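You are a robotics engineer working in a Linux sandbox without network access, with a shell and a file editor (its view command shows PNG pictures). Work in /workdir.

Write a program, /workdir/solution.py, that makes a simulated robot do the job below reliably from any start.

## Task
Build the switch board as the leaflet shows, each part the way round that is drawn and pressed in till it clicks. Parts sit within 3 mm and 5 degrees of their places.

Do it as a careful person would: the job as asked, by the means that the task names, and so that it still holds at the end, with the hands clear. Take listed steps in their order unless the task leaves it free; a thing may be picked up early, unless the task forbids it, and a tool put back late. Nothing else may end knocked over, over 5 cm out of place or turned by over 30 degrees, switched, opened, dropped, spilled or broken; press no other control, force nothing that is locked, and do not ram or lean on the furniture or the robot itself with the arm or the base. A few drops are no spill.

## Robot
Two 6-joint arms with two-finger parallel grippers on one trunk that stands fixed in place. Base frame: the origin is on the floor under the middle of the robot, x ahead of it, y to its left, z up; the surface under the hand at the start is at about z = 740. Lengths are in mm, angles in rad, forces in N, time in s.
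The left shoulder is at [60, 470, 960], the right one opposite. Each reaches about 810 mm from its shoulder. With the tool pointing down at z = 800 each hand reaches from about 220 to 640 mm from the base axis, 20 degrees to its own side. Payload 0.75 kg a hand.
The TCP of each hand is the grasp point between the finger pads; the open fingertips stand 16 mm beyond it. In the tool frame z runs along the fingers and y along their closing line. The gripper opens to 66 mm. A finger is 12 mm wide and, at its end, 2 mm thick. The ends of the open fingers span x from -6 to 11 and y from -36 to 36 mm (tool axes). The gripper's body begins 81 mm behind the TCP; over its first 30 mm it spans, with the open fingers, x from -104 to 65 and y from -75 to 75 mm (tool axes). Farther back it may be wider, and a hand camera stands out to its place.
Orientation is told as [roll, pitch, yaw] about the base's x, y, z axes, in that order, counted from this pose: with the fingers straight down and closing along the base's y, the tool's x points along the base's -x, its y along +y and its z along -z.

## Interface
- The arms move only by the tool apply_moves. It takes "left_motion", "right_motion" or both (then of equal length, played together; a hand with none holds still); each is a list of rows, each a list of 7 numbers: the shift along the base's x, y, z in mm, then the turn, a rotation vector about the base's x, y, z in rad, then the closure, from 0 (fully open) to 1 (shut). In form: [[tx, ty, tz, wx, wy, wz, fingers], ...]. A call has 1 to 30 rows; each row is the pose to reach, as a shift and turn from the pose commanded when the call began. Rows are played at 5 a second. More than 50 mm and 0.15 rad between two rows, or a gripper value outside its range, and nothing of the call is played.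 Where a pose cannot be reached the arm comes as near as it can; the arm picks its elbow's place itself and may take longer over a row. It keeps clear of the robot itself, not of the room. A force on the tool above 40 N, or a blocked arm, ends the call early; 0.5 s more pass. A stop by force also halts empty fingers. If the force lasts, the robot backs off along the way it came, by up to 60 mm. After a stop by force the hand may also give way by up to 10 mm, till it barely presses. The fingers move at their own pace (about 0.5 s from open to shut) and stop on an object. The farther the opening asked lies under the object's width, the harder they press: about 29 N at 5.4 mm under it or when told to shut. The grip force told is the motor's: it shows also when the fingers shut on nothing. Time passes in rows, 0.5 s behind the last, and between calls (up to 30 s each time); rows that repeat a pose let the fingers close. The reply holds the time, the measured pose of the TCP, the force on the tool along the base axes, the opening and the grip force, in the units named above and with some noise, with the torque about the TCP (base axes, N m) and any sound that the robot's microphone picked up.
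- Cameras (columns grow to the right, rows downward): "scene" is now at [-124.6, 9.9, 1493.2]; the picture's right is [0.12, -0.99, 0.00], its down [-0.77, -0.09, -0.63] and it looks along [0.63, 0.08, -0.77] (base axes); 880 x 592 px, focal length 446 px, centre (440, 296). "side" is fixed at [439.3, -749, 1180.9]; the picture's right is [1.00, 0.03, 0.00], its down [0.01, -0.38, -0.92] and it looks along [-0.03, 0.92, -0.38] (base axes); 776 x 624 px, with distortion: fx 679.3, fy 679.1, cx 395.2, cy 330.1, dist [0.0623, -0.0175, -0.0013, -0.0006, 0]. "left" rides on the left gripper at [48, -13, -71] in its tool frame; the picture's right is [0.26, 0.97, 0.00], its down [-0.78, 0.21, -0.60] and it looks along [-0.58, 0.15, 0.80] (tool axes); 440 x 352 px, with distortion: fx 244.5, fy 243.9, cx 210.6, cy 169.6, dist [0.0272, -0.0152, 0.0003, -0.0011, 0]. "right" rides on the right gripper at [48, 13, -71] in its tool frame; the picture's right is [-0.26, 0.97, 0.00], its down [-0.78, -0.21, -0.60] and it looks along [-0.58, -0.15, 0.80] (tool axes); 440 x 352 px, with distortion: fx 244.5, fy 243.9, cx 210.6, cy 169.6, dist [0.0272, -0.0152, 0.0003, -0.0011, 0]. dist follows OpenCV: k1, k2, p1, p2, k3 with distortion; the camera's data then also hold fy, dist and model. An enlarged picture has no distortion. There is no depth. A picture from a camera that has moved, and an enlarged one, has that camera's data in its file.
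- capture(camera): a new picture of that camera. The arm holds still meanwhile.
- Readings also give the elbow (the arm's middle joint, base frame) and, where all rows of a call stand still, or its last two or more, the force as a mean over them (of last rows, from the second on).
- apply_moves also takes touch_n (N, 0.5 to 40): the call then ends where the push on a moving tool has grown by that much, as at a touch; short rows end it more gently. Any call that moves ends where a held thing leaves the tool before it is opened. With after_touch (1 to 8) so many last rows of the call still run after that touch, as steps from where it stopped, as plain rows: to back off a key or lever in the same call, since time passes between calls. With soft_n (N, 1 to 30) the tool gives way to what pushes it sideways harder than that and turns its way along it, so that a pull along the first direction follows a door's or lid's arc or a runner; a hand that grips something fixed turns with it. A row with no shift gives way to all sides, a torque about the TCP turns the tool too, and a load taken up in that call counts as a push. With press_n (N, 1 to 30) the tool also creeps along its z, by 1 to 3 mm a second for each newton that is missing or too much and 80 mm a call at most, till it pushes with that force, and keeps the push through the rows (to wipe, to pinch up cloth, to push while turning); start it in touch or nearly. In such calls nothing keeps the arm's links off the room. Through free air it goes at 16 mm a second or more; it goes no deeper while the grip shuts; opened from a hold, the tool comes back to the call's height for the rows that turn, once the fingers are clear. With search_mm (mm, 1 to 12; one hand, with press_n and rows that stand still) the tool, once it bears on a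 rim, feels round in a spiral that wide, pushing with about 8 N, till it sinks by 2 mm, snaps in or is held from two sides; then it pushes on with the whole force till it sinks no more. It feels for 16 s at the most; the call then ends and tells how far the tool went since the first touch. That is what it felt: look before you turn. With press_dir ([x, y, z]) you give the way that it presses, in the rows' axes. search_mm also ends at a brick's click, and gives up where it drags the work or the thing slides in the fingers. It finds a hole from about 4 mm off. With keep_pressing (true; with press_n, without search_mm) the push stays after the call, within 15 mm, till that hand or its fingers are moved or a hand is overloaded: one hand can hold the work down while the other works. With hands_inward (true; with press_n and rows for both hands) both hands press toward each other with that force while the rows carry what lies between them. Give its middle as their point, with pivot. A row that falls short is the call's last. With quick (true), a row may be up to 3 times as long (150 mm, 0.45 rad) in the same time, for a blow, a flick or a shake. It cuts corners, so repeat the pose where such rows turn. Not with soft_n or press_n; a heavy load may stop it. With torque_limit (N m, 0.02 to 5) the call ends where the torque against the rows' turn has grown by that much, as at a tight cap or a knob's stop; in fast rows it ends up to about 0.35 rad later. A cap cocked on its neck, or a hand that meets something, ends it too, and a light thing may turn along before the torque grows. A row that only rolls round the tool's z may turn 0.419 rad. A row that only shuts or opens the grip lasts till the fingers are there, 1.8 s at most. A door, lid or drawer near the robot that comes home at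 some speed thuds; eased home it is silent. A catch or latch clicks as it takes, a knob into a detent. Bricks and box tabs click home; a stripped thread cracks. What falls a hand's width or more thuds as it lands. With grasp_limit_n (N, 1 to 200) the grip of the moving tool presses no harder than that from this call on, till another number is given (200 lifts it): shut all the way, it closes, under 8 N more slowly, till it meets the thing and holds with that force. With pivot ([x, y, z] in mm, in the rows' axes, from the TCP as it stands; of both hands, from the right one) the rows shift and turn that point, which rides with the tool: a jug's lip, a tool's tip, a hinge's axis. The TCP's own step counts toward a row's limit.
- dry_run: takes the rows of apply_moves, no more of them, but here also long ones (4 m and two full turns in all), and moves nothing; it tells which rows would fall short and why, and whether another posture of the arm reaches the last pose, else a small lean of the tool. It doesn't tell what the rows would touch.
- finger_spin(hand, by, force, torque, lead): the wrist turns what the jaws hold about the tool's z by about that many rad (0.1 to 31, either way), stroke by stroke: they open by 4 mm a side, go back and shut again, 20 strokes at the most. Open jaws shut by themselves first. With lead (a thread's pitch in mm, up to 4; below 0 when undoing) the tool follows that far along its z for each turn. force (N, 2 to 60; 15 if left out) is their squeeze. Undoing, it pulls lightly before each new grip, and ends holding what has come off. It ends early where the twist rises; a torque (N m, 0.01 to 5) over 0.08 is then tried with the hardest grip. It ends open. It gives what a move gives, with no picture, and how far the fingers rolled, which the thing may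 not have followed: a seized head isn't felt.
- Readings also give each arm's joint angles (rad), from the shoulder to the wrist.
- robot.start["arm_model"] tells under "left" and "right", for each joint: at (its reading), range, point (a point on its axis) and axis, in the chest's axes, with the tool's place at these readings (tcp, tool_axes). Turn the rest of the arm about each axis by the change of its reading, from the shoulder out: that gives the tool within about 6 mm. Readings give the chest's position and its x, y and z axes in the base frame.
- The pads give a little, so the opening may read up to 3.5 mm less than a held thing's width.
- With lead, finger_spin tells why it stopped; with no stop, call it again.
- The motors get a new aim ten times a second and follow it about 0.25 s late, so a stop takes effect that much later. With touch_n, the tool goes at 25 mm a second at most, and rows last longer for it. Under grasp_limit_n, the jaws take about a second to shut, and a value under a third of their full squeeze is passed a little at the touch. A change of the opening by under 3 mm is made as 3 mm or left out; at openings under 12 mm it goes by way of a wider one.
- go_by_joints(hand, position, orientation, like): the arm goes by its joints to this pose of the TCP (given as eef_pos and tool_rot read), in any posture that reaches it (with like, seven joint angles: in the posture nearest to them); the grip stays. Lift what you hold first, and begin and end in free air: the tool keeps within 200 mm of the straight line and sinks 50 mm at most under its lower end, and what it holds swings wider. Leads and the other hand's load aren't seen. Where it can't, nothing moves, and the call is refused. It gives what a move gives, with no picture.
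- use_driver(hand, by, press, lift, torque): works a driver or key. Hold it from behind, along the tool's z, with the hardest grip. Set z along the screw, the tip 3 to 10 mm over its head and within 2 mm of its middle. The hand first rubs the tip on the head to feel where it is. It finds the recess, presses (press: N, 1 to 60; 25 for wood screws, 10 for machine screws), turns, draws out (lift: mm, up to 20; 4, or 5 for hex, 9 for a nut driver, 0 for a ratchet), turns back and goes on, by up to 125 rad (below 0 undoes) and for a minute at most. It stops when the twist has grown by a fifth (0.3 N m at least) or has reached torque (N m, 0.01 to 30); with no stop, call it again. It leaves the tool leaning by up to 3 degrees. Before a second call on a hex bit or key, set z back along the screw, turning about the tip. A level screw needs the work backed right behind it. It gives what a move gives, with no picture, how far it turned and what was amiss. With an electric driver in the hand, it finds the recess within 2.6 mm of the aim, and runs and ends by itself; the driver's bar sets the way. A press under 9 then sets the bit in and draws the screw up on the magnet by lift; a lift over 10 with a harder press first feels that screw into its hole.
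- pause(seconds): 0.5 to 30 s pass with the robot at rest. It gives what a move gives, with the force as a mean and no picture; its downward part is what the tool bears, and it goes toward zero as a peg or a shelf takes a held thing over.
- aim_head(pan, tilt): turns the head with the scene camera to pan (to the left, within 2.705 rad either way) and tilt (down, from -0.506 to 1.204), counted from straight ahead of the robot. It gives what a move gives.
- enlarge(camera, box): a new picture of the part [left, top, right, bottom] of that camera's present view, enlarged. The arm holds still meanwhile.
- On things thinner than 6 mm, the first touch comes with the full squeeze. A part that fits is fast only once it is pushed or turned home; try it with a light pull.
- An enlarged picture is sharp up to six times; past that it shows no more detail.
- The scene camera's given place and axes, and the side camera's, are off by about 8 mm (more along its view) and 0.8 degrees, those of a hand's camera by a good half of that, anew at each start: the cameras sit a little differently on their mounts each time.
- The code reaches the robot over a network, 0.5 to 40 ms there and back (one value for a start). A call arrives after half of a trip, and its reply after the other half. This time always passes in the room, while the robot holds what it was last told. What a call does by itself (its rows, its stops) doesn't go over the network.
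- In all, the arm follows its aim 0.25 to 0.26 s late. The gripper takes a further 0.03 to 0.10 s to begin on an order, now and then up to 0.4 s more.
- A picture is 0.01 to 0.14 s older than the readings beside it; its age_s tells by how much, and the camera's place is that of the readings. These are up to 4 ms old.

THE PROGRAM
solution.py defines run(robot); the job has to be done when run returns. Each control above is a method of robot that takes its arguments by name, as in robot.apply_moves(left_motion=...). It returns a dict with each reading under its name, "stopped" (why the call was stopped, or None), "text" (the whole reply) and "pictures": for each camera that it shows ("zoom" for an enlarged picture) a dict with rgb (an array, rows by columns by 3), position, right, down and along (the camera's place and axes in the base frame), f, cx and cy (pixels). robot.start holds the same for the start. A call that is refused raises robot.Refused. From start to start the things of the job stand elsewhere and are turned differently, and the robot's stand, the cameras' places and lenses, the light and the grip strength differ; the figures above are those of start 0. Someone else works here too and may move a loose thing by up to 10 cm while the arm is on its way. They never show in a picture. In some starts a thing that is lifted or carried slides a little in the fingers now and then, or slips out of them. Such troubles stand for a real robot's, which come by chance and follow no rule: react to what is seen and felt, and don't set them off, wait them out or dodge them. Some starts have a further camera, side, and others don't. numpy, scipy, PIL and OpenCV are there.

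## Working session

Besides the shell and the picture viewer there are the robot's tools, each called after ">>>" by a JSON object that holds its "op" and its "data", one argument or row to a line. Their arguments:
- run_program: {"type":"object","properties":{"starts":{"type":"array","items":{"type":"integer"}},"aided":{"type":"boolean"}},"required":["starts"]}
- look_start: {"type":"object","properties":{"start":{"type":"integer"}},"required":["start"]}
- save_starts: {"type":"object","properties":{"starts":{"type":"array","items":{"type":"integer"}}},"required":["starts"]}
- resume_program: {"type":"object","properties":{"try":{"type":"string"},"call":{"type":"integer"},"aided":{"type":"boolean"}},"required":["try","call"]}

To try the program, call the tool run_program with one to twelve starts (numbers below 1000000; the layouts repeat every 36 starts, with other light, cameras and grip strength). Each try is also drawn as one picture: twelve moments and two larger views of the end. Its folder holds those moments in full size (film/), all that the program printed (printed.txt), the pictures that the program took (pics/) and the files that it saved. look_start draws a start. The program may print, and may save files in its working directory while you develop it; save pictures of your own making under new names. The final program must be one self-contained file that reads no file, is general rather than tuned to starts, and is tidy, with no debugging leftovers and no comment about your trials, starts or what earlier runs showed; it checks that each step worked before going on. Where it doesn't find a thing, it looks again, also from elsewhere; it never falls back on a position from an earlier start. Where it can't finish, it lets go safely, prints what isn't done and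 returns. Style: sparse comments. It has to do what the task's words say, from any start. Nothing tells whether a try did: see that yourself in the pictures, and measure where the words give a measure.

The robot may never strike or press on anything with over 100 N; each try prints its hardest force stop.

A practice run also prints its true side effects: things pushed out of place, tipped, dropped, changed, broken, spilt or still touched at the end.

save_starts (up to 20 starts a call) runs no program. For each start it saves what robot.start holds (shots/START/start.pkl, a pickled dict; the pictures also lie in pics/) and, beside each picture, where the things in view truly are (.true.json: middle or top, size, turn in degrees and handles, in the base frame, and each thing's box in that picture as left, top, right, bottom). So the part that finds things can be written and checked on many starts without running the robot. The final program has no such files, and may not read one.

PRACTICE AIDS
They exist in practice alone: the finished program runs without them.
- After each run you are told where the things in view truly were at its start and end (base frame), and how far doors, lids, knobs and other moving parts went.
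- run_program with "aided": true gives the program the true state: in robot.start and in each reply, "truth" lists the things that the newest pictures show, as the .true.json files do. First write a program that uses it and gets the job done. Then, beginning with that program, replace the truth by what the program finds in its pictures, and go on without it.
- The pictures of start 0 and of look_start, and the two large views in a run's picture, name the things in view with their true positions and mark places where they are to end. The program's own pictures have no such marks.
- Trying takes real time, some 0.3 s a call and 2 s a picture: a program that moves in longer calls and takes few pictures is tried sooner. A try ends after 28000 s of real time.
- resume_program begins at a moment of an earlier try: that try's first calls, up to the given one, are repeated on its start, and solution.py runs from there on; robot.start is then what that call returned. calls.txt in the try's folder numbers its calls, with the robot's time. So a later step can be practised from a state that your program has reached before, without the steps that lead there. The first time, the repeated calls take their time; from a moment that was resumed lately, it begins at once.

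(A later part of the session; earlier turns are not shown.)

```bash
cd /workdir && cat src/survey.py src/world.py
```

```text
from arm import *


# ---------------------------------------------------------------- the bench seen from the head

FAR_LEFT, EXTENT = np.array([900.0, 840.0]), np.array([720.0, 1680.0])
FINE, COARSE = 0.6, 4
GLOSSY = [PAINTS.index(paint) for paint in ('red', 'brass', 'grey', 'steel')]


def grow(image, radius):
    disc_kernel = cv2.getStructuringElement(cv2.MORPH_ELLIPSE, (2 * radius + 1,) * 2)
    return cv2.dilate(np.uint8(image) if image.dtype == bool else image, disc_kernel)


def tone(rgb):
    """Log brightness and two colour axes."""
    level = rgb.mean(-1) + 25
    return np.stack([np.log(level), (rgb[..., 0] - rgb[..., 2]) / level / 1.41,
                     (2 * rgb[..., 1] - rgb[..., 0] - rgb[..., 2]) / level / 2.45], -1)


def likeness(seen, expected, shade=0.3, tint=0.045):
    spread = tint + 0.3 * np.maximum(norm(expected[..., 1:]) - 0.12, 0)
    miss = seen - expected
    return np.exp(-0.5 * ((miss[..., 0] / shade) ** 2 + (norm(miss[..., 1:]) / spread) ** 2) ** 2 / 4)


def stitch(tiles):
    """Joins pictures from one place into that of a camera that looks straight down."""
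    eye = np.array(tiles[0]['position'])
    size = (EXTENT[::-1] / FINE).round().astype(int)
    cy, cx = (FAR_LEFT - eye[:2]) / FINE
    picture = dict(f=(eye[2] - BENCH_Z) / FINE, cx=cx, cy=cy, right=-Y, down=-X, along=-Z, position=eye)
    total = np.zeros((4, size[1], size[0]), np.float32)
    for tile in map(View, tiles):
        corners = np.array([(0, 0), (1, 0), (1, 1), (0, 1)]) * tile.size
        rays = tile.rays(corners)
        there = np.array([cx, cy]) - 0.5 + picture['f'] * rays[:, 1::-1] / rays[:, 2:]
        warp = cv2.getPerspectiveTransform(np.float32(corners), np.float32(there))
        weight = np.outer(*(np.clip(np.minimum(np.arange(n), np.arange(n)[::-1]), 0, 30) for n in tile.size[::-1]))
        for layer, values in zip(total, [*cv2.split(tile.rgb), 1]):
            layer += cv2.warpPerspective(np.float32(values * weight), warp, size)
    total[:3] /= np.maximum(total[3], 1e-3)
    return dict(picture, rgb=np.dstack([np.uint8(layer + 0.5) for layer in total[:3]]))


class Overview(View):
    """The whole bench in one picture."""

    def __init__(self, tiles, correction):
        super().__init__(stitch(tiles), blur=0.3)
        self.T = correction @ self.told
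        small = cv2.resize(self.rgb, None, fx=1 / COARSE, fy=1 / COARSE, interpolation=cv2.INTER_AREA)
        seen = tone(small)
        middle = small[len(small) // 3:, small.shape[1] // 4:-small.shape[1] // 4].reshape(-1, 3)
        middle = middle[middle.any(1)]
        green = tone(middle)[:, 2]
        usual = local = np.median(middle[green >= np.percentile(green, 70)], axis=0)
        for shade in (0.5, 0.3, 0.3, 0.25):
            weight = likeness(seen, tone(np.minimum(local, 255)), shade) ** 2
            level, weight = (cv2.GaussianBlur(x, (0, 0), 20) + 0.002 for x in (small[..., 0] / usual[0] * weight, weight))
            local = usual * (level / weight)[..., None]
        self.bare = likeness(seen, tone(np.minimum(local, 255)), 0.6) > 0.4
        wide = cv2.morphologyEx(np.uint8(self.bare), cv2.MORPH_OPEN, np.ones((9, 9)))
        if not wide.any():
            raise Setback('the bench is not in sight')
        self.bench = cv2.fillConvexPoly(wide, cv2.convexHull(cv2.findNonZero(wide)), 1) > 0
        for _ in range(3):
            weight = (self.bench * likeness(seen, tone(np.minimum(local, 255)), 0.25) ** 2)[..., None]
            blurred = cv2.GaussianBlur(np.dstack([small * weight, weight]), (0, 0), 16)
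            local = (blurred[..., :3] + 0.002 * usual) / (blurred[..., 3:] + 0.002)
        self.bare = self.bench & (likeness(seen, tone(local), 0.6) > 0.4)
        self.light = local / COLOURS[0]
        self.like = np.array([self.resembles(seen, k, COLOURS[k] * self.light, (0.65, 1)) for k in range(len(PAINTS))])
        self.small = small

    @staticmethod
    def resembles(seen, paint, lit, shades=(1,)):
        """Likeness to a paint, which may be in shade or in glare."""
        glare = np.where(np.isin(paint, GLOSSY), 0.8, 0.15)[..., None]
        variants = [lit * shade for shade in shades] + [lit + share * glare * (245 - lit) for share in (0.5, 1)]
        trust = [1] * len(shades) + [0.8, 0.6]
        return np.max([w * likeness(seen, tone(np.float32(np.minimum(v, 250))), tint=0.06) for w, v in zip(trust, variants)], 0)

    def ground(self, pixels, z):
        rays = self.rays(np.atleast_2d(pixels))
        return self.T[:3, 3] + rays * ((z - self.T[2, 3]) / rays[:, 2:])

    def covered(self, things, margin):
        """The coarse pixels that these things cover."""
        cover = np.zeros(self.bare.shape, np.uint8)
        for shape, T in things:
            for solid in shape.solids:
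                outline = cv2.convexHull(np.int32(16 * ((self.project(apply(T, solid)) + 0.5) / COARSE - 0.5)))
                cv2.fillConvexPoly(cover, outline, 1, shift=4)
        return grow(cover, margin) > 0

    def unexplained(self, things):
        """The coarse pixels that do not show these things."""
        v, u = np.nonzero(self.covered(things, 1))
        paint = cast(things, self.T[:3, 3], self.rays((np.c_[u, v] + 0.5) * COARSE - 0.5))[1]
        explained = np.float32(self.covered([(s, T) for s, T in things if s.radius < 60 and T[2, 3] < BATTEN_Z], 1))
        in_shadow = (paint == PAINTS.index('wood')) & (self.small[v, u].mean(1) < 60)
        explained[v, u] += (paint == 0) | (self.like[paint, v, u] > 0.2) | in_shadow
        return cv2.blur(np.minimum(explained, 1), (5, 5)) < 0.6

    def guesses(self, shape, stances, where, count):
        """The poses, among the stances shifted over the marked pixels, whose colours match best."""
        step = max(1, int(shape.radius / 40))
        spots = np.argwhere(where[::step, ::step])[:, ::-1] * step
        cells = (spots // (40 + 40 * step)) @ (1, 100)
        line = np.arange(-1.3 * shape.radius, 1.3 * shape.radius, max(2.4, shape.radius / 14)) / (FINE * COARSE)
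        offsets = np.stack(np.meshgrid(line, line), -1).reshape(-1, 2).round().astype(int)
        best, choice = np.zeros(len(spots)), np.zeros(len(spots), int)

        def standing(stance, spot):
            middle = apply(stance, shape.middle)
            return pose(self.ground((spot + 0.5) * COARSE - 0.5, middle[2])[0] - middle) @ stance

        for cell in np.unique(cells):
            members = np.flatnonzero(cells == cell)
            centre = spots[members].mean(0)
            rays = self.rays((centre + offsets + 0.5) * COARSE - 0.5)
            index = np.clip(offsets[:, None] + spots[members], 0, self.size // COARSE - 1) @ (1, where.shape[1])
            scores = []
            for stance in stances:
                paint = cast([(shape, standing(stance, centre))], self.T[:3, 3], rays)[1]
                used = grow((paint > 0).reshape(len(line), -1), 1).ravel() > 0
                share = np.float32(np.unique(paint[used])[:, None] == paint[used])
                area = share.sum(1)
                match = share @ self.like.take(paint[used, None] * where.size + index[used]) / area[:, None]
                scores.append(np.exp(np.average(np.log(match + 0.1), 0, area / np.sqrt(area + 30))))
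            best[members], choice[members] = np.max(scores, 0), np.argmax(scores, 0)
        while count and len(best) and best.max() > 0.25:
            k, count = best.argmax(), count - 1
            yield standing(stances[choice[k]], spots[k])
            best[norm(spots - spots[k]) * FINE * COARSE < 0.6 * shape.radius] = 0

    def colour_match(self, shape, T, others):
        """How well each paint of a thing shows where it should, from 0 to 1."""
        corners = self.project(apply(T, shape.corners))
        step = max(2, int(shape.radius / 30))
        u, v = np.meshgrid(*(np.arange(int(a), int(b), step) for a, b in zip(corners.min(0), corners.max(0))))
        pixels = np.c_[u.ravel(), v.ravel()]
        pixels = pixels[self.shows(pixels)]
        _, paint, normal, owner = cast([(shape, T)] + others, self.T[:3, 3], self.rays(pixels))
        (u, v), paint, normal = pixels[owner == 0].T, paint[owner == 0], normal[owner == 0]
        lit = shaded(paint, normal) * self.light[v // COARSE, u // COARSE]
        weight = np.bincount(paint)[paint] ** -0.7
        return weight @ self.resembles(tone(self.rgb[v, u]), paint, lit) / (weight.sum() + 1e-9)

    def examine(self, kind, T, sigma, others, start=None):
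        """The part as it best fits near a pose, with the quality of that fit."""
        thing = Thing(kind, T)
        reaches, spacing = ((20, 12, 6, 3, 2), 8) if thing.large else ((8, 4, 2), 3)
        fit = Fit([self], [(thing.shape, np.eye(4))], T, sigma, others, start, reaches, spacing)
        thing.T, thing.quality = fit.T, fit.score * self.colour_match(thing.shape, fit.T, others) * min(1, fit.count / 50)
        if kind in TELLTALES and thing.quality > 0.1:
            thing.quality *= 0.87 + 0.2 * telltale_score(self, kind, fit.T, others)
        if not thing.large and tilt_of(fit.T) < 0.12 and abs(fit.T[2, 3] - BENCH_Z) < 6:
            top = apply(fit.T, thing.shape.high[2] * Z)
            thing.T = flat(*self.ground(self.project(top), BENCH_Z + thing.shape.high[2])[0, :2], BENCH_Z, yaw_of(fit.T))
        return thing

    def identify(self, kinds, T, sigma, others):
        """Examines a rough pose of the first kind, then the look-alikes of what is found there."""
        thing = self.examine(kinds[0], T, sigma, others)
        if thing.quality < 0.4 and not thing.large:
            pivot = pose(apply(T, thing.shape.middle))
            starts = [pivot @ flat(0, 0, 0, a) @ inv(pivot) @ T for a in (-0.6, -0.3, 0.3, 0.6)]
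            thing = best_of([thing] + [self.examine(kinds[0], T, sigma, others, start) for start in starts])
            thing = self.examine(kinds[0], T, sigma, others, thing.T)
        if thing.quality < 0.14:
            return [thing]
        return [self.examine(kind, T @ turn, sigma, others, thing.T @ turn) for kind in kinds for turn in look_alikes(kind)]

    def detect(self, kinds, stances, sigma, where, others, settle):
        """Finds as many parts of each kind as the list names."""
        streams = {kind: self.guesses(SHAPES[kind], stances[kind], where, 30) for kind in dict.fromkeys(kinds)}
        sites, chosen = [], []

        def site_at(point, quality):
            return next((s for s in sites if best_of(s).quality > quality and best_of(s).distance(point) < 4), None)

        for patience, (kind, stream) in itertools.product(range(5), streams.items()):
            lacking = kinds.count(kind) - sum(t.kind == kind and t.quality > 0.3 - 0.03 * patience for t in chosen)
            family = [kind] + [k for k in streams if k != kind and any({k, kind} <= f for f in FAMILIES)]
            fresh = (T for T in stream if not site_at(apply(T, SHAPES[kind].middle), 0.42))
            for T in itertools.islice(fresh, lacking and lacking + 2):
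                found = self.identify(family, settle(SHAPES[kind], T), sigma, others)
                if best_of(found).quality > 0.14:
                    site = site_at(best_of(found).middle, 0)
                    site.extend(found) if site else sites.append(found)
            options = [[best_of([t for t in site if t.kind == k] + [Thing(k, None)]) for site in sites] for k in kinds]
            pairs = linear_sum_assignment([[t.quality ** 2 for t in row] for row in options], maximize=True)
            chosen = [options[i][k] for i, k in zip(*pairs) if options[i][k].quality > 0.14]
        return chosen


def best_of(things):
    return max(things, key=lambda thing: thing.quality)
from survey import *


# ---------------------------------------------------------------- what lies where

CELL, MAP_CORNER = 2.0, np.array([-100.0, -900.0])
MAP = MAP_CORNER + CELL * np.moveaxis(np.mgrid[:550, :900], 0, -1)
SIDES_UP = [pose(turn=np.pi / 2 * axis) for axis in (0 * X, X, -X, Y, -Y, 2 * X)]


def cell_of(points):
    index = ((points[..., :2] - np.float32(MAP_CORNER)) / CELL + 0.5).astype(np.int32)
    return np.clip(index[..., 0], 0, len(MAP) - 1) * MAP.shape[1] + np.clip(index[..., 1], 0, MAP.shape[1] - 1)


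def stances(shape, sides_up, count, span=2 * np.pi, floor=BENCH_Z):
    """Poses in which a shape stands on the floor, with its middle over the origin."""
    standing = [pose(np.r_[-apply(side, shape.middle)[:2], floor - apply(side, shape.corners)[:, 2].min()]) @ side
                for side in sides_up]
    if 0 <= shape.low[2] < 1:
        standing[0][2, 3] = floor
    return [flat(0, 0, 0, k * span / count) @ T for T in standing for k in range(count)]


def heights(solids):
    """Map of the tops of convex solids."""
    layer = np.full(MAP.shape[:2], BENCH_Z, np.float32)
    for points in sorted(solids, key=lambda p: p[:, 2].max()):
        outline = cv2.convexHull(np.int32(16 * (points[:, 1::-1] - MAP_CORNER[::-1]) / CELL))
        cv2.fillConvexPoly(layer, outline, float(points[:, 2].max()), shift=4)
    return layer


def room_in(free):
    return CELL * cv2.distanceTransform(np.uint8(free), cv2.DIST_L2, 5)


class Terrain:
    """The heights of everything on the bench but one thing."""

    def __init__(self, world, but=None):
        solids = [apply(T, solid) for shape, T in solids_of(world.things, [but]) for solid in shape.solids]
        self.bench, self.known = world.bench, heights(solids)
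        self.height = np.maximum(world.clutter, self.known)
        self.widened = {margin: grow(self.height, int(margin / CELL)) for margin in (0, 4, 12)}

    def clearance(self, points, margin):
        """Least height of each set of points over whatever lies within the margin of them."""
        return (points[..., 2] - self.widened[margin].take(cell_of(points))).min(-1)

    def free_places(self, thing, sides_up):
        """Poses in which a thing could be set down for a new grip."""
        floor = BATTEN_Z if thing.large else BENCH_Z
        room = room_in(self.bench & (self.known == BENCH_Z) & (self.height <= floor))
        size = thing.shape.high - thing.shape.low
        merit = np.minimum(room, thing.shape.radius + 35) - 0.05 * norm(MAP - (350, 0))
        merit[(room < size[:2].min() / 2 + 5) | (MAP[..., 0] > (680 if thing.large else 560))] = -np.inf
        x, y = np.meshgrid(*np.linspace(thing.shape.low, thing.shape.high, 15).T[:2])
        footprint = np.r_[np.c_[x.ravel(), y.ravel(), 0 * x.ravel()], thing.shape.corners]
        places = []
        for _ in range(20):
            if merit.max() > -np.inf:
                spot = MAP.reshape(-1, 2)[merit.argmax()]
                merit[norm(MAP - spot) < (30 if thing.large else 60)] = -np.inf
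                places += [flat(*spot, 0) @ T for T in stances(thing.shape, sides_up, 16, floor=floor)]
        return [T for T in places if room.take(cell_of(apply(T, footprint))).min() > (4 if thing.large else 10)]


class World:
    """The box, the parts and the clutter, in axes that are levelled on the box."""

    def __init__(self):
        self.things, self.fitted = [], []
        self.correction, self.scenery, self.former, self.mirages = np.eye(4), 0, [], []

    @property
    def loose(self):
        return [thing for thing in self.things if thing not in self.fitted]

    def spare(self, kind):
        return [thing for thing in self.loose if thing.kind == kind]

    def missing(self):
        kinds = ['box'] + [step.kind for step in STEPS]
        for thing in self.things:
            kinds.remove(thing.kind)
        return sorted(kinds, key=lambda kind: -SHAPES[kind].radius)

    def forget(self, thing):
        """Drops a thing that a closer look did not show."""
        self.things.remove(thing)
        self.mirages.append(thing)

    def survey(self, tiles):
        """Brings the places of the loose parts and the clutter up to date from the head's pictures."""
        view = Overview(tiles, self.correction)
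        first = not self.things
        if first:
            self.find_box(view)
        for thing in self.loose:
            seen = view.examine(thing.kind, thing.T, (3, 3, 1, 0.02, 0.02, 0.1), solids_of(self.things, [thing]))
            if seen.quality > max(0.18, 0.7 * thing.quality):
                thing.T, thing.handled = seen.T, False
            else:
                self.things.remove(thing)
        if not first:
            self.find_in_board(view)
        changed = cv2.blur(np.float32(norm(view.small - self.scenery) > 25), (5, 5)) > 0.4
        changed |= view.covered(solids_of(thing for thing in self.former if thing.kind in self.missing()), 2)
        self.find_parts(view, SIDES_UP[:1] if first else SIDES_UP, changed)
        self.map_clutter(view)
        if not self.missing():
            self.scenery, self.former = view.small, [copy.copy(thing) for thing in self.things]
        return view

    def search(self, tiles, correction, in_the_way):
        """Looks for the missing parts in the pictures of a hand's camera."""
        view = Overview(tiles, correction)
        self.find_in_board(view)
        self.find_parts(view, SIDES_UP, ~view.covered(in_the_way, 3), 0.3)

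    def find_large(self, view, kind, floor, sigma):
        others = solids_of(self.things)
        where = cv2.blur(np.float32(view.bench & ~view.bare), (40, 40)) > 0.4
        turns = stances(SHAPES[kind], SIDES_UP[:1], 24, (2 if kind == 'box' else 1) * np.pi, floor)
        found = [Thing(kind, None)]
        for T in view.guesses(SHAPES[kind], turns, where, 4):
            for start in (T, self.resting(view, SHAPES[kind], T))[:2 if others else 1]:
                if best_of(found).quality < 0.45:
                    found += view.identify([kind], view.examine(kind, start, sigma, others).T, sigma, others)
        return [thing for thing in [best_of(found)] if thing.quality > (0.13 if kind == 'box' else 0.3)]

    def find_box(self, view):
        sigma = (10, 10, 10, 0.02, 0.02, 0.2)
        found = self.find_large(view, 'box', BENCH_Z, sigma)
        if not found:
            raise Setback('the box is not in sight')
        box = found[0]
        for _ in range(3):
            level = flat(*box.T[:2, 3], BENCH_Z, yaw_of(box.T))
            self.correction = level @ inv(box.T) @ self.correction
            view.T = self.correction @ view.told
            box = view.examine('box', level, sigma, [])
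        box.T = level
        self.things, self.fitted = [box], [box]

    def resting(self, view, shape, T):
        """Slides a pose on the bench along the line of sight onto whatever large thing is in the way."""
        eye, middle = view.T[:3, 3], apply(T, shape.middle)
        rays = unit(apply(T, shape.corners) - eye)
        depth, _, normal, owner = cast(solids_of(t for t in self.things if t.large or t in self.fitted), eye, rays)
        level = np.where((owner >= 0) & (normal[:, 2] > 0.8), eye[2] + depth * rays[:, 2], BENCH_Z)
        rise = np.percentile(level, 80 if shape.radius > 60 else 50) - BENCH_Z
        return pose(rise * (eye - middle) / (eye - middle)[2]) @ T

    def find_in_board(self, view):
        """Looks for the missing parts in and on their own places."""
        for step in STEPS:
            seat, others = self.things[0].T @ step.place, solids_of(self.things)
            taken = any(thing.kind == step.kind and norm((thing.T - seat)[:2, 3]) < 15 for thing in self.things)
            if step.kind in self.missing() and not taken:
                seen = best_of([view.examine(step.kind, raised(seat, height), (3, 3, 2, 0.05, 0.05, 0.05), others)
                                for height in (2, step.entry / 2, step.entry)])
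                if seen.quality > 0.3:
                    self.things.append(seen)

    def find_parts(self, view, sides_up, where, least=0):
        for kind in self.missing():
            if SHAPES[kind].radius > 60:
                self.things += self.find_large(view, kind, BATTEN_Z, (10, 10, 15, 0.08, 0.08, 0.2))
        kinds = [kind for kind in self.missing() if SHAPES[kind].radius < 60]
        twice = [a for a, b in itertools.combinations(self.mirages, 2) if norm(a.middle - b.middle) < 8]
        where = where & ~view.covered(solids_of(twice), 3)
        where &= (grow(view.bench, 7) > 0) & (cv2.blur(np.float32(view.bare), (5, 5)) < 0.6)
        where &= (grow(view.bare | view.covered(solids_of(self.things), 0), 25) > 0) & view.unexplained(solids_of(self.things))
        upright = len(sides_up) == 1
        turns = {kind: stances(SHAPES[kind], sides_up, 12, np.pi) for kind in kinds}
        sigma = (5, 5, 1, 0.005, 0.005, 0.2) if upright else (4, 4, 4, 0.15, 0.15, 0.15)
        settle = (lambda shape, T: T) if upright else (lambda shape, T: self.resting(view, shape, T))
        found = view.detect(kinds, turns, sigma, where, solids_of(self.things), settle)
        if not upright: print('  found', [(t.kind, round(t.quality, 2), t.middle.round().tolist(), round(np.degrees(tilt_of(t.T)))) for t in found])  # DEV
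        self.things += [thing for thing in found if thing.quality > least * (0.6 if 'link' in thing.kind else 1)]

    def map_clutter(self, view):
        """Estimates the heights of all that is not part of the job from its width."""
        pixels = (view.project(np.dstack([MAP, np.full(MAP.shape[:2], BENCH_Z + 5)])) + 0.5) / COARSE - 0.5

        def on_map(marks):
            return cv2.remap(np.uint8(marks), np.float32(pixels), None, cv2.INTER_NEAREST)

        strange = on_map(view.bench & ~view.bare & ~view.covered(solids_of(self.things), 2))
        strange = cv2.morphologyEx(strange, cv2.MORPH_OPEN, np.ones((4, 4)))
        self.bench = room_in(on_map(view.bench)) > 15
        height = np.maximum(2.2 * grow(room_in(strange), 8), 22)
        wooden = cv2.blur(np.float32(on_map(view.like[PAINTS.index('pine')] > 0.3)), (11, 11)) > 0.1
        self.clutter = np.where(strange & self.bench, np.where(wooden & (height < 36), BATTEN_Z, BENCH_Z + height), BENCH_Z)
        for thing in self.loose:
            if thing.large:
                corners = apply(thing.T, thing.shape.corners)
                under = grow(heights([corners]), 4) > BENCH_Z
                self.clutter[under] = np.clip(corners[:, 2].min(), BENCH_Z + 1, BATTEN_Z)
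        self.clutter[MAP[..., 0] < 160] = 835
        for side in SIDES:
            self.clutter[norm(MAP - shoulder(side)[:2]) < 110] = 1000
```

```bash
cd /workdir && cat src/job.py
```

```text
from plan import *


# ---------------------------------------------------------------- the job
# Doubts about a pose: spread along and about its axes, and how many mm to search.

ON_BENCH = ((4, 4, 0.8, 0.01, 0.01, 0.12), 8)
ON_BATTENS = ((3, 3, 3, 0.02, 0.02, 0.03), 9)
IN_PLACE = ((0.5, 0.5, 1.5, 0.012, 0.012, 0.006), 3)
ANYHOW = ((2.5, 2.5, 4, 0.08, 0.08, 0.06), 11)
HELD_FAST = ((0.4, 0.25, 0.3, 0.003, 0.0025, 0.003), 2.5)
SLID = ((0.5, 0.25, 1.2, 0.005, 0.02, 0.005), 6)
ASKEW = ((0.6, 0.25, 0.6, 0.025, 0.01, 0.008), 6)
TWISTED = ((1.5, 0.5, 1.5, 0.06, 0.03, 0.06), 8)
SLID_FAR = ((4, 0.3, 4, 0.015, 0.12, 0.015), 12)
SEARCH_PATTERN = [(0, 0), (0, 0), (-1.4, 0), (1.4, 0), (-2.6, 0), (2.6, 0), (0, 1.3), (0, -1.3)]
LOOKOUTS = [(380, 420), (300, 200), (460, 180), (580, 220), (560, 420)]
MOST_TRIES = 24


class Job:
    def __init__(self, robot):
        self.robot, self.world = Listener(robot), World()
        self.arms = [Arm(self.robot, side) for side in SIDES]
        self.steps = [copy.copy(step) for step in STEPS]
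        self.carry, self.upset = None, True

    def seat(self, step):
        return self.world.things[0].T @ step.place

    def others(self, thing=None):
        return solids_of(self.world.things, [thing])

    # ------------------------------------------------------------ getting about

    def travel(self, arm, goal, opening=None):
        points = [finger_points(arm.opening), finger_points(opening or 0), HAND_POINTS]
        thing = self.carry and self.carry.thing
        if thing:
            points.append(apply(self.carry.held, lattice(thing.shape.low - 3 * Z, thing.shape.high)))
        arm.parked = False
        arm.follow(route(arm, Terrain(self.world, thing), goal, np.vstack(points)), opening)

    def park(self, but=None):
        for arm in self.arms:
            if arm is not but and not arm.parked:
                aside = hand((280, -600 * SIDES[arm.side], 1030), 0, 0)
                self.travel(arm, aside) if self.world.things else arm.follow([arm.solve(aside)[0]])
                arm.parked = True

    def in_sight(self, tool, shape, T):
        """Whether the walls of the box leave a part at some pose in sight of a hand's camera."""
        eye, points = apply(tool, CAMERA), apply(T, lattice(*(corner * (1, 1, 0) + shape.middle for corner in (shape.low, shape.high))))
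        return (cast(solids_of(self.world.things[:1]), eye, unit(points - eye))[0] > norm(points - eye) - 8).all()

    def vantage(self, tool, shape, T, least):
        """The least height over a tool pose from which a part at some pose is in sight."""
        return next((height for height in np.arange(least, 70, 4) if self.in_sight(raised(tool, height), shape, T)), least)

    def approach(self, arm, tool, height, opening, thing):
        """Brings the open hand over a pose, and takes a picture of the thing that it is to handle."""
        self.park(arm)
        self.travel(arm, raised(tool, self.vantage(tool, thing.shape, thing.T, height)), opening)
        return self.locate(arm)

    def locate(self, arm):
        """Lets a hand take its bearings from the things whose places are known, and returns its picture."""
        carried = [self.carry.thing] if self.carry else []
        large = [thing for thing in self.world.loose if thing.large and thing not in carried]
        unsure = [thing for thing in large if thing.handled or not thing.upright]
        hidden = solids_of(unsure) + [(thing.shape, arm.tool @ self.carry.held) for thing in carried]
        return arm.locate(solids_of(self.world.things, large + carried), solids_of(large, unsure), hidden)

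    def calibrate(self, arm):
        inward, y = SIDES[arm.side], self.world.things[0].T[1, 3] / 2
        spots = (((380, y - 180 * inward, 900), 0, 0), ((420, y - 30 * inward, 880), inward, 0.4),
                 ((480, y - 150 * inward, 880), -2.4 * inward, -0.5))
        arm.unlearn()
        for spot in spots:
            self.park(arm)
            self.travel(arm, hand(*spot), 66)
            if arm.mount_score < 0.45:
                arm.calibrate_camera()
            if arm.mount_score > 0.3:
                self.locate(arm)
        arm.suspect = not arm.errors.any()

    # ------------------------------------------------------------ looking

    def survey(self):
        TAG[0] = 'survey'  # DEV
        self.park()
        self.robot.call('aim_head', pan=0, tilt=0.9)
        view, tiles = View(self.robot.call('capture', camera='scene')['pictures']['scene']), []
        for spot in itertools.product((380, 630), (-540, -180, 180, 540), [BENCH_Z + 10]):
            half = 235 * view.f / apply(inv(view.T), spot)[2] * view.size / view.size[0]
            middle = np.clip(view.project(spot), half, view.size - half)
            box = np.r_[middle - half, middle + half].tolist()
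            tiles.append(self.robot.call('enlarge', camera='scene', box=box)['pictures']['zoom'])
            LOG.append(dict(pic=1, tag='tile'))  # DEV
        self.world.survey(tiles)
        note('world', self, correction=self.world.correction)  # DEV
        print('survey: missing', self.world.missing(), 'box', self.world.things[0].T[:2, 3].round())  # DEV

    def look_around(self, kind):
        """Looks down on the bench with the hands' cameras, from one place after another, till a missing part shows."""
        TAG[0] = 'around'  # DEV
        for arm, (x, y) in itertools.product(self.arms, LOOKOUTS):
            tool = hand((x, -y * SIDES[arm.side], 980), np.pi - 0.25 * SIDES[arm.side], -0.63)
            if np.isfinite(strain(arm, tool)) and not self.world.spare(kind):
                self.park(arm)
                self.travel(arm, tool, 66)
                boxes = [np.r_[corner, np.add(corner, 0.56)] * np.tile(arm.camera.size, 2) for corner in itertools.product((0, 0.43), repeat=2)]
                tiles = [self.robot.call('enlarge', camera=arm.side, box=box.tolist())['pictures']['zoom'] for box in boxes]
                LOG.extend(dict(pic=1, tag='tile') for _ in tiles)  # DEV
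                self.world.search(tiles, arm.tool @ arm.mount @ inv(View(tiles[0]).told), fingers(arm.tool, arm.opening))
                note('around', self, tool=arm.tool, mount=arm.mount)  # DEV
                print('around', arm.side, x, y, 'missing', self.world.missing())  # DEV

    def refit(self, view, thing, doubts):
        """Corrects the pose of a thing from a hand's picture."""
        top = thing.T @ pose(0.8 * thing.shape.high[2] * Z)
        T, score = refined(view, thing.shape, thing.T, top, doubts, self.others(thing))
        print(' fit', thing.kind, round(score, 2), deg(twist(inv(thing.T) @ T)))  # DEV
        note('refit', self, kind=thing.kind, prior=thing.T, T=T, score=score)  # DEV
        if score < (0.2 if not thing.upright else 0.5 if thing.large else 0.25):
            self.world.forget(thing)
            raise Setback(f'the {thing.kind} is not where it was')
        thing.T = T

    def check_way_round(self, view, thing):
        """Tells whether a part that has look-alike turns lies as was thought, and corrects its pose."""
        others, part = self.others(thing), [(thing.shape, np.eye(4))]
        fits = [Fit([view], part, thing.T @ turn, IN_PLACE[0], others) for turn in look_alikes(thing.kind)]
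        scores = [fit.score + telltale_score(view, thing.kind, fit.T, others) for fit in fits]
        print(' way round', np.round(scores, 2).tolist())  # DEV
        if max(scores) > scores[0] + 0.05:
            thing.T = fits[np.argmax(scores)].T
            return False
        return True

    def fit_held(self, enough=0.55):
        """Corrects the pose of the carried part in the hand."""
        carry, arm, shape = self.carry, self.carry.arm, self.carry.thing.shape
        if arm.opening < carry.grip.width - 6:
            raise Setback(f'the {carry.thing.kind} has left the fingers')
        if not self.in_sight(arm.tool, shape, arm.tool @ carry.held):
            return
        view = arm.look([(shape, arm.tool @ carry.held)], 9)
        tips, known = arm.tool @ pose(TIP), arm.tool @ carry.gripped
        others = self.others(carry.thing) + fingers(arm.tool, arm.opening)
        plumb = tips @ pose(turn=np.arctan2(-tips[2, 0], -tips[2, 2]) * Y)
        pivot, doubts = (plumb, (HELD_FAST, SLID)) if carry.grip.square else (tips, (ASKEW, TWISTED))
        T, score = refined(view, shape, known, pivot, doubts, others)
        if score < enough:
            turned = [tips @ pose(turn=pitch * Y) for pitch in (-0.5, -0.33, -0.16, 0, 0.16, 0.33, 0.5)]
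            fits = [refined(view, shape, pivot @ inv(tips) @ known, pivot, [SLID_FAR], others) for pivot in turned]
            T, score = max(fits + [(T, score)], key=lambda fit: fit[1] + 0.15 * (fit[0] is T))
        print('  held', round(score, 2), deg(twist(inv(tips) @ T @ inv(known) @ tips)), 'open', arm.opening)  # DEV
        note('held', self, kind=carry.thing.kind, prior=known, T=T, score=score)  # DEV
        if score < min(enough, 0.2):
            raise Setback(f'the {carry.thing.kind} does not show in the hand')
        carry.held = inv(arm.tool) @ T
        if norm(gap(T, known) * np.repeat([1, 30], 3)) > 2:
            carry.gripped = carry.held

    def fit_board(self, seat):
        """The seat as the carrying hand's camera shows it."""
        carry = self.carry
        view = carry.arm.look()
        held = [(carry.thing.shape, carry.arm.tool @ carry.held)]
        board = placed(inv(seat), solids_of(self.world.fitted))
        fit = search(view, board, seat, np.repeat([1.0, 0.005], 3), 8, held, 2)
        print('  board', round(fit.score, 2), fit.count, deg(twist(inv(seat) @ fit.T)))  # DEV
        note('board', self, prior=seat, T=fit.T, score=fit.score, held=held[0][1], kind=carry.thing.kind)  # DEV
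        return fit.T

    # ------------------------------------------------------------ handling

    def confirm(self, carry):
        """Takes a close look at the part to be taken up, and tells whether the plan still holds."""
        TAG[0] = 'pick'  # DEV
        arm, thing, grip = carry.arm, carry.thing, carry.grip
        before, turn = thing.middle, inv(thing.T) @ carry.start
        view = self.approach(arm, carry.start @ grip.tool, HOVER, grip.opening, thing)
        self.refit(view, thing, [ON_BATTENS if thing.large else ON_BENCH if thing.upright else ANYHOW])
        if thing.kind in TELLTALES and not thing.large and not self.check_way_round(arm.look(solids_of([thing])), thing):
            return False
        carry.start = thing.T @ turn
        return norm(thing.middle - before) < 5

    def pick(self, carry):
        arm, thing, grip = carry.arm, carry.thing, carry.grip
        tips = apply(carry.start @ grip.tool, TIP)
        arm.move(raised(arm.within_reach(carry.start @ grip.tool, tips), 10), 7)
        arm.sink(TIP, tips, tips[2] - 1)
        print(' at grip', deg(gap(carry.start @ grip.tool, arm.tool, TIP)))  # DEV
        if norm(apply(arm.tool, TIP) - tips) > 4:
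            raise Setback(f'the fingers did not get round the {thing.kind}')
        arm.grip(0, grasp_limit_n=grip.squeeze)
        print(' opening', arm.opening, 'of', round(grip.width, 1))  # DEV
        if abs(arm.opening + 1 - grip.width) > 3.5:
            arm.grip(max(grip.opening, arm.opening + 6))
            raise Setback(f'the fingers missed the {thing.kind}')
        offset = twist(pose(-TIP) @ inv(arm.tool) @ carry.start @ grip.tool @ pose(TIP)) * (1, 0, 1, 1, 1, 0)
        carry.held = carry.gripped = pose(TIP + offset[:3], offset[3:]) @ pose(-TIP) @ inv(grip.tool)
        self.carry = carry
        arm.lift(25)

    def bring(self, place, height):
        """Takes the carried part over a place and measures it there."""
        self.travel(self.carry.arm, self.holding_at(place, height))
        self.locate(self.carry.arm)
        self.fit_held()

    def holding_at(self, place, height=0):
        """The tool pose that holds the carried part over a place, leaning as the whole way down needs it."""
        carry, point = self.carry, place[:3, 3]
        lowest = carry.arm.within_reach(place @ inv(carry.held), point, 0 if carry.thing.large else EASE)
        return carry.arm.within_reach(raised(lowest, height), point + height * Z)

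    def lowest_hold(self, place):
        """The height over a place down to which the hand has room."""
        carry, tool = self.carry, self.holding_at(place)
        tips = np.vstack([finger_points(opening) for opening in (carry.grip.width, carry.grip.width + 6)])
        return max(1 - carry.terrain.clearance(apply(tool, tips), 0), 4 - carry.terrain.clearance(apply(tool, HAND_POINTS), 4))

    def let_go(self):
        carry, arm, self.carry = self.carry, self.carry.arm, None
        carry.thing.T, carry.thing.handled = arm.tool @ carry.held, True
        for opening in (carry.grip.opening, carry.grip.width + 6, carry.grip.width + 3.5):
            if carry.terrain.clearance(apply(arm.tool, finger_points(opening)), 0) > 0:
                break
        print('  let go', round(opening - carry.grip.width, 1))  # DEV
        arm.grip(opening)
        arm.lift(HOVER)

    def set_down(self, place):
        TAG[0] = 'set'  # DEV
        carry, arm = self.carry, self.carry.arm
        self.bring(place, HOVER)
        if self.lowest_hold(place) > 3:
            carry.held = inv(carry.grip.tool)
        arm.move(self.holding_at(place, 8), 7, free=False)
        arm.sink(carry.held[:3, 3], place[:3, 3] - 1.5 * Z, place[2, 3])
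        print(' set down', deg(gap(place, arm.tool @ carry.held)))  # DEV
        self.let_go()
        carry.thing.T = flat(*(carry.thing.T - place)[:2, 3], 0) @ place

    def feel_in(self, goal, rim):
        """Lowers the carried part into an opening, with light pushes where it sticks, and tells whether it arrived."""
        arm, point = self.carry.arm, self.carry.held[:3, 3]
        try:
            arrived = arm.sink(point, goal, rim)
            for force in (2.5, 4.5, 0):
                if not arrived:
                    before = arm.tool
                    arm.push(before, force)
                    print('  push', force, (apply(arm.tool, point) - goal).round(1))  # DEV
                    arrived = gap(before, arm.tool)[2] > 1.2 and arm.sink(point, goal, np.inf)
            return arrived
        except Setback:
            print('STOP in feel')  # DEV
            arm.grip(0)
            return False

    def insert(self, step):
        TAG[0] = 'insert'  # DEV
        carry, arm = self.carry, self.carry.arm
        seat, step.presses, depth = carry.goal, (), max(1.5, step.entry - 10)
        vantage = self.vantage(self.holding_at(raised(seat, depth)), carry.thing.shape, seat, step.entry + 12 - depth)
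        self.bring(raised(seat, depth), vantage + 14)
        for tap, (along, across) in enumerate(SEARCH_PATTERN):
            low = depth + max(self.lowest_hold(raised(carry.goal, depth)), 0)
            if low > max(step.entry - 2.5, step.release + 1.5):
                raise Setback(f'the {step.kind} has shifted too far in the fingers')
            arm.move(self.holding_at(raised(seat, depth), vantage), 5)
            seat = self.fit_board(carry.goal)
            if depth + vantage > step.entry + 18:
                arm.move(self.holding_at(raised(seat, depth), step.entry + 12 - depth), 5)
            sideways = unit(arm.tool[:3, 1] * (1, 1, 0))
            meant = inv(seat) @ self.holding_at(raised(seat, depth)) @ carry.held
            goal = seat[:3, 3] + along * np.cross(sideways, Z) + across * sideways + low * Z
            arrived = self.feel_in(goal, seat[2, 3] + step.entry)
            self.fit_held(0 if arrived else 0.4)
            there = inv(seat) @ arm.tool @ carry.held
            highest = there[2, 3] + np.abs(there - meant)[2, :2] @ np.minimum(carry.thing.shape.high[:2], 22)
            print('  there', (along, across), deg(twist(there)), 'low', round(low, 1), arrived)  # DEV
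            centred = norm(there[:2, 3]) < np.interp(step.entry - highest, (0.5, 1.5, 3, 13), (1.3 + 0.3 * tap, 3, 3, 8))
            if centred and highest < max(step.entry - 1.5, low + 1.5 + 0.3 * tap * arrived):
                self.let_go()
                carry.thing.T = raised(carry.goal, 2)
                return
            arm.lift(depth + vantage + 10 - there[2, 3], 5)
        raise Setback(f'the {step.kind} does not go in')

    def press(self, step, thing):
        """Pushes a part that stands in its place with the fingertips, harder and harder, till it clicks."""
        TAG[0] = 'press'  # DEV
        seat, clicks = self.seat(step), self.robot.clicks
        arm, tool, opening = plan_press(self.arms, Terrain(self.world, thing), step, seat)
        print(' press', arm.side, 'tilt', round(np.degrees(np.arccos(-tool[2, 2]))), 'spare', round(float(arm.solve(seat @ tool)[1])))  # DEV
        view = self.approach(arm, seat @ tool, step.entry + 14, max(opening, 50), thing)
        self.refit(view, thing, (IN_PLACE, ANYHOW))
        if not self.stands_in(thing, step):
            return False
        step.presses += (tool,)
        there = inv(seat) @ thing.T
        jammed = there[2, 3] > 4.5 and not thing.large
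        high_side = np.clip(-there[:2, 2] / 0.08, -1, 1) * 0.55 * thing.shape.high[:2] * (jammed and not opening)
        goal = seat @ flat(*high_side, 0) @ tool
        tips = apply(goal, TIP)
        arm.grip(opening)
        arm.move(raised(goal, max(there[2, 3], 2) + 8), 6, free=False)
        arm.sink(TIP, tips - Z, tips[2] + 1)
        try:
            for force in (4, 8, 12, 15, 18, 21, 24, 27, 30):
                height = gap(arm.tool, goal, TIP)[2]
                if self.robot.clicks > clicks or norm(gap(goal, arm.tool, TIP)[:2]) > 5:
                    break
                if force > 12 and (height > 4.5 or high_side.any()):
                    break
                arm.push(goal, force)
                print('  push', force, deg(gap(arm.tool, goal, TIP)), arm.force)  # DEV
            arm.push(goal, 0)
        except Setback as stop:
            print('STOP', stop)
        if height > 4.5:
            thing.T = raised(thing.T, height - there[2, 3])
        else:
            thing.T = seat @ flat(0, 0, 2, yaw_of(there))
        arm.lift(25)
        return self.robot.clicks > clicks

    # ------------------------------------------------------------ the steps

    def stands_in(self, thing, step):
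        """Whether a part is far enough in the place of a step to be pressed home."""
        there = inv(self.seat(step)) @ thing.T
        top, turned = apply(there, 0.6 * thing.shape.high[2] * Z), wrap(yaw_of(there), 2 * np.pi / len(symmetries(step.kind)))
        return (thing.kind == step.kind and norm(top[:2]) < 3.5 and tilt_of(there) < 0.25 and abs(turned) < 0.2
                and there[2, 3] < (step.entry - 1.5 if len(step.presses) < 3 else 4.5))

    def is_down(self, thing, step):
        """Whether a part has been pressed and lies at the level of its seat."""
        return bool(step.presses) and self.stands_in(thing, step) and (thing.T - self.seat(step))[2, 3] < 3

    def choose(self, step):
        def carry_of(thing, regrip):
            return Transfer(self.arms, Terrain(self.world, thing), thing, self.seat(step), step, regrip)

        self.look_around(step.kind)
        if not self.world.spare(step.kind):
            self.world.mirages.clear()
            raise Setback(f'no {step.kind} is in sight')
        for thing in sorted(self.world.spare(step.kind), key=lambda thing: (thing.upright, carry_of(thing, False).cost)):
            carry = carry_of(thing, True)
            if np.isfinite(carry.cost):
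                print('CARRY', step.kind, describe(carry), 't', CLOCK[0])  # DEV
                if not thing.upright: print(' lies', deg(twist(thing.T)))  # DEV
                return carry
            print(' no way', deg(twist(thing.T)), carry.in_reach)  # DEV
            if not carry.in_reach:
                self.world.forget(thing)
        raise Setback(f'no grip takes the {step.kind} to its place')

    def advance(self, step):
        """Does the next thing that a step needs."""
        thing = next((thing for thing in self.world.loose if self.stands_in(thing, step)), None)
        if not thing:
            carry = self.choose(step)
            if self.confirm(carry):
                try:
                    self.pick(carry)
                    self.insert(step) if carry.final else self.set_down(carry.goal)
                except Setback:
                    step.failed_grips += (carry.grip.tool,)
                    raise
        elif self.press(step, thing) or (self.is_down(thing, step) and (step.has_clicked or self.unclicked() < 0)):
            step.thing, thing.T, step.presses, step.has_clicked = thing, self.seat(step), (), True
            self.world.fitted.append(thing)
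        elif step.presses and len(step.presses) % 3 == 0:
            raise Setback(f'the {step.kind} does not click')

    def unclicked(self):
        return sum(step.thing is not None for step in self.steps) - self.robot.clicks

    def press_again(self, step):
        thing, step.thing = step.thing, None
        self.world.fitted.remove(thing)
        try:
            self.press(step, thing)
        except Setback as setback:
            print(setback)
        if thing not in self.world.things or not self.stands_in(thing, step):
            raise Setback(f'the {step.kind} has come out')
        step.thing, thing.T = thing, self.seat(step)
        self.world.fitted.append(thing)

    def mend(self, near):
        """Presses on the fitted parts round a step's place till those that popped out have clicked in again."""
        fitted, box = [step for step in self.steps if step.thing], self.world.things[0]
        if any(norm((thing.middle - box.middle)[:2]) < 115 and not thing.upright for thing in self.world.loose):
            return
        for step in sorted(fitted[2:] or fitted, key=lambda step: step.thing.distance(apply(self.seat(near), 10 * Z))):
            if self.unclicked() > 0 and len(step.presses) < 2:
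                print('MEND', step.kind)  # DEV
                self.press_again(step)
        if self.unclicked() <= 0:
            for step in fitted:
                step.presses = ()

    def free_hand(self):
        for _ in range(3):
            carry = self.carry
            if carry and carry.arm.opening > 5:
                try:
                    carry.arm.lift(20)
                    carry.goal = carry.refuge()
                    self.set_down(carry.goal)
                except Setback as setback:
                    print(setback)
                    carry.held = carry.gripped = inv(carry.grip.tool)
        if self.carry:
            self.let_go()

    def recover(self):
        """Gets the hand free and looks over the bench again."""
        self.free_hand()
        self.survey()
        for arm in self.arms:
            if arm.suspect:
                self.calibrate(arm)
        self.upset = False

    def next_step(self):
        waiting = [step for step in self.steps if not step.thing] or self.steps[-1:] * self.unclicked()
        due = [step for step in waiting if step.stage == waiting[0].stage and step.tries < MOST_TRIES]
        return min(due, key=lambda step: step.tries // 8, default=None)

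    def build(self):
        while step := self.next_step():
            if not step.tries: print('STEP', step.kind, step.place[:2, 3]); step.began = CLOCK[0]  # DEV
            if CLOCK[0] > DEV_TIME: return  # DEV
            dump()  # DEV
            step.tries += 1
            try:
                if self.upset:
                    self.recover()
                self.mend(step)
                if not step.thing:
                    self.advance(step)
                    self.mend(step)
            except Setback as setback:
                print('SETBACK', setback)
                self.upset = True
                step.setbacks += 1
                for arm in self.arms * (step.setbacks % 3 == 0):
                    arm.suspect = True

    def leave(self):
        for _ in range(3):
            try:
                self.free_hand()
                self.park()
            except Setback as setback:
                print(setback)


DEV_TIME = 3600  # DEV
def deg(g): return np.r_[g[:3], np.degrees(g[3:])].round(1)  # DEV
def note(what, job, **k): LOG.append(dict(note=what, things=[(t.kind, t.T, t in job.world.fitted) for t in job.world.things if not (job.carry and job.carry.thing is t)], **k))  # DEV
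def describe(t): return f"{t.arm.side} cost {t.cost:.2f} w {t.grip.width:.0f} tilt {np.degrees(np.arccos(-t.grip.tool[2,2]))*np.sign(-t.grip.tool[2,0]+1e-9):.0f} tip {t.grip.swing} {apply(t.grip.tool,TIP).round()} spare {t.arm.solve(t.start@t.grip.tool)[1]:.0f},{t.arm.solve(t.goal@t.grip.tool)[1]:.0f} {'FINAL' if t.final else 'stage '+str(t.goal[:2,3].round())}"  # DEV


def run(robot):
    np.set_printoptions(precision=1, suppress=True, linewidth=200)  # DEV
    job = Job(robot)
    try:
        job.build()
    except Exception:  # DEV
        import traceback; print(traceback.format_exc())  # DEV
    finally:
        job.leave()
    dump()  # DEV
    print(' ' * 3200)  # DEV
    import resource; u = resource.getrusage(0); print('MB', u.ru_maxrss >> 10, 'cpu', round(u.ru_utime), 't', CLOCK[0])  # DEV
    print('not done:', [step.kind for step in job.steps if not step.thing], job.unclicked())
```

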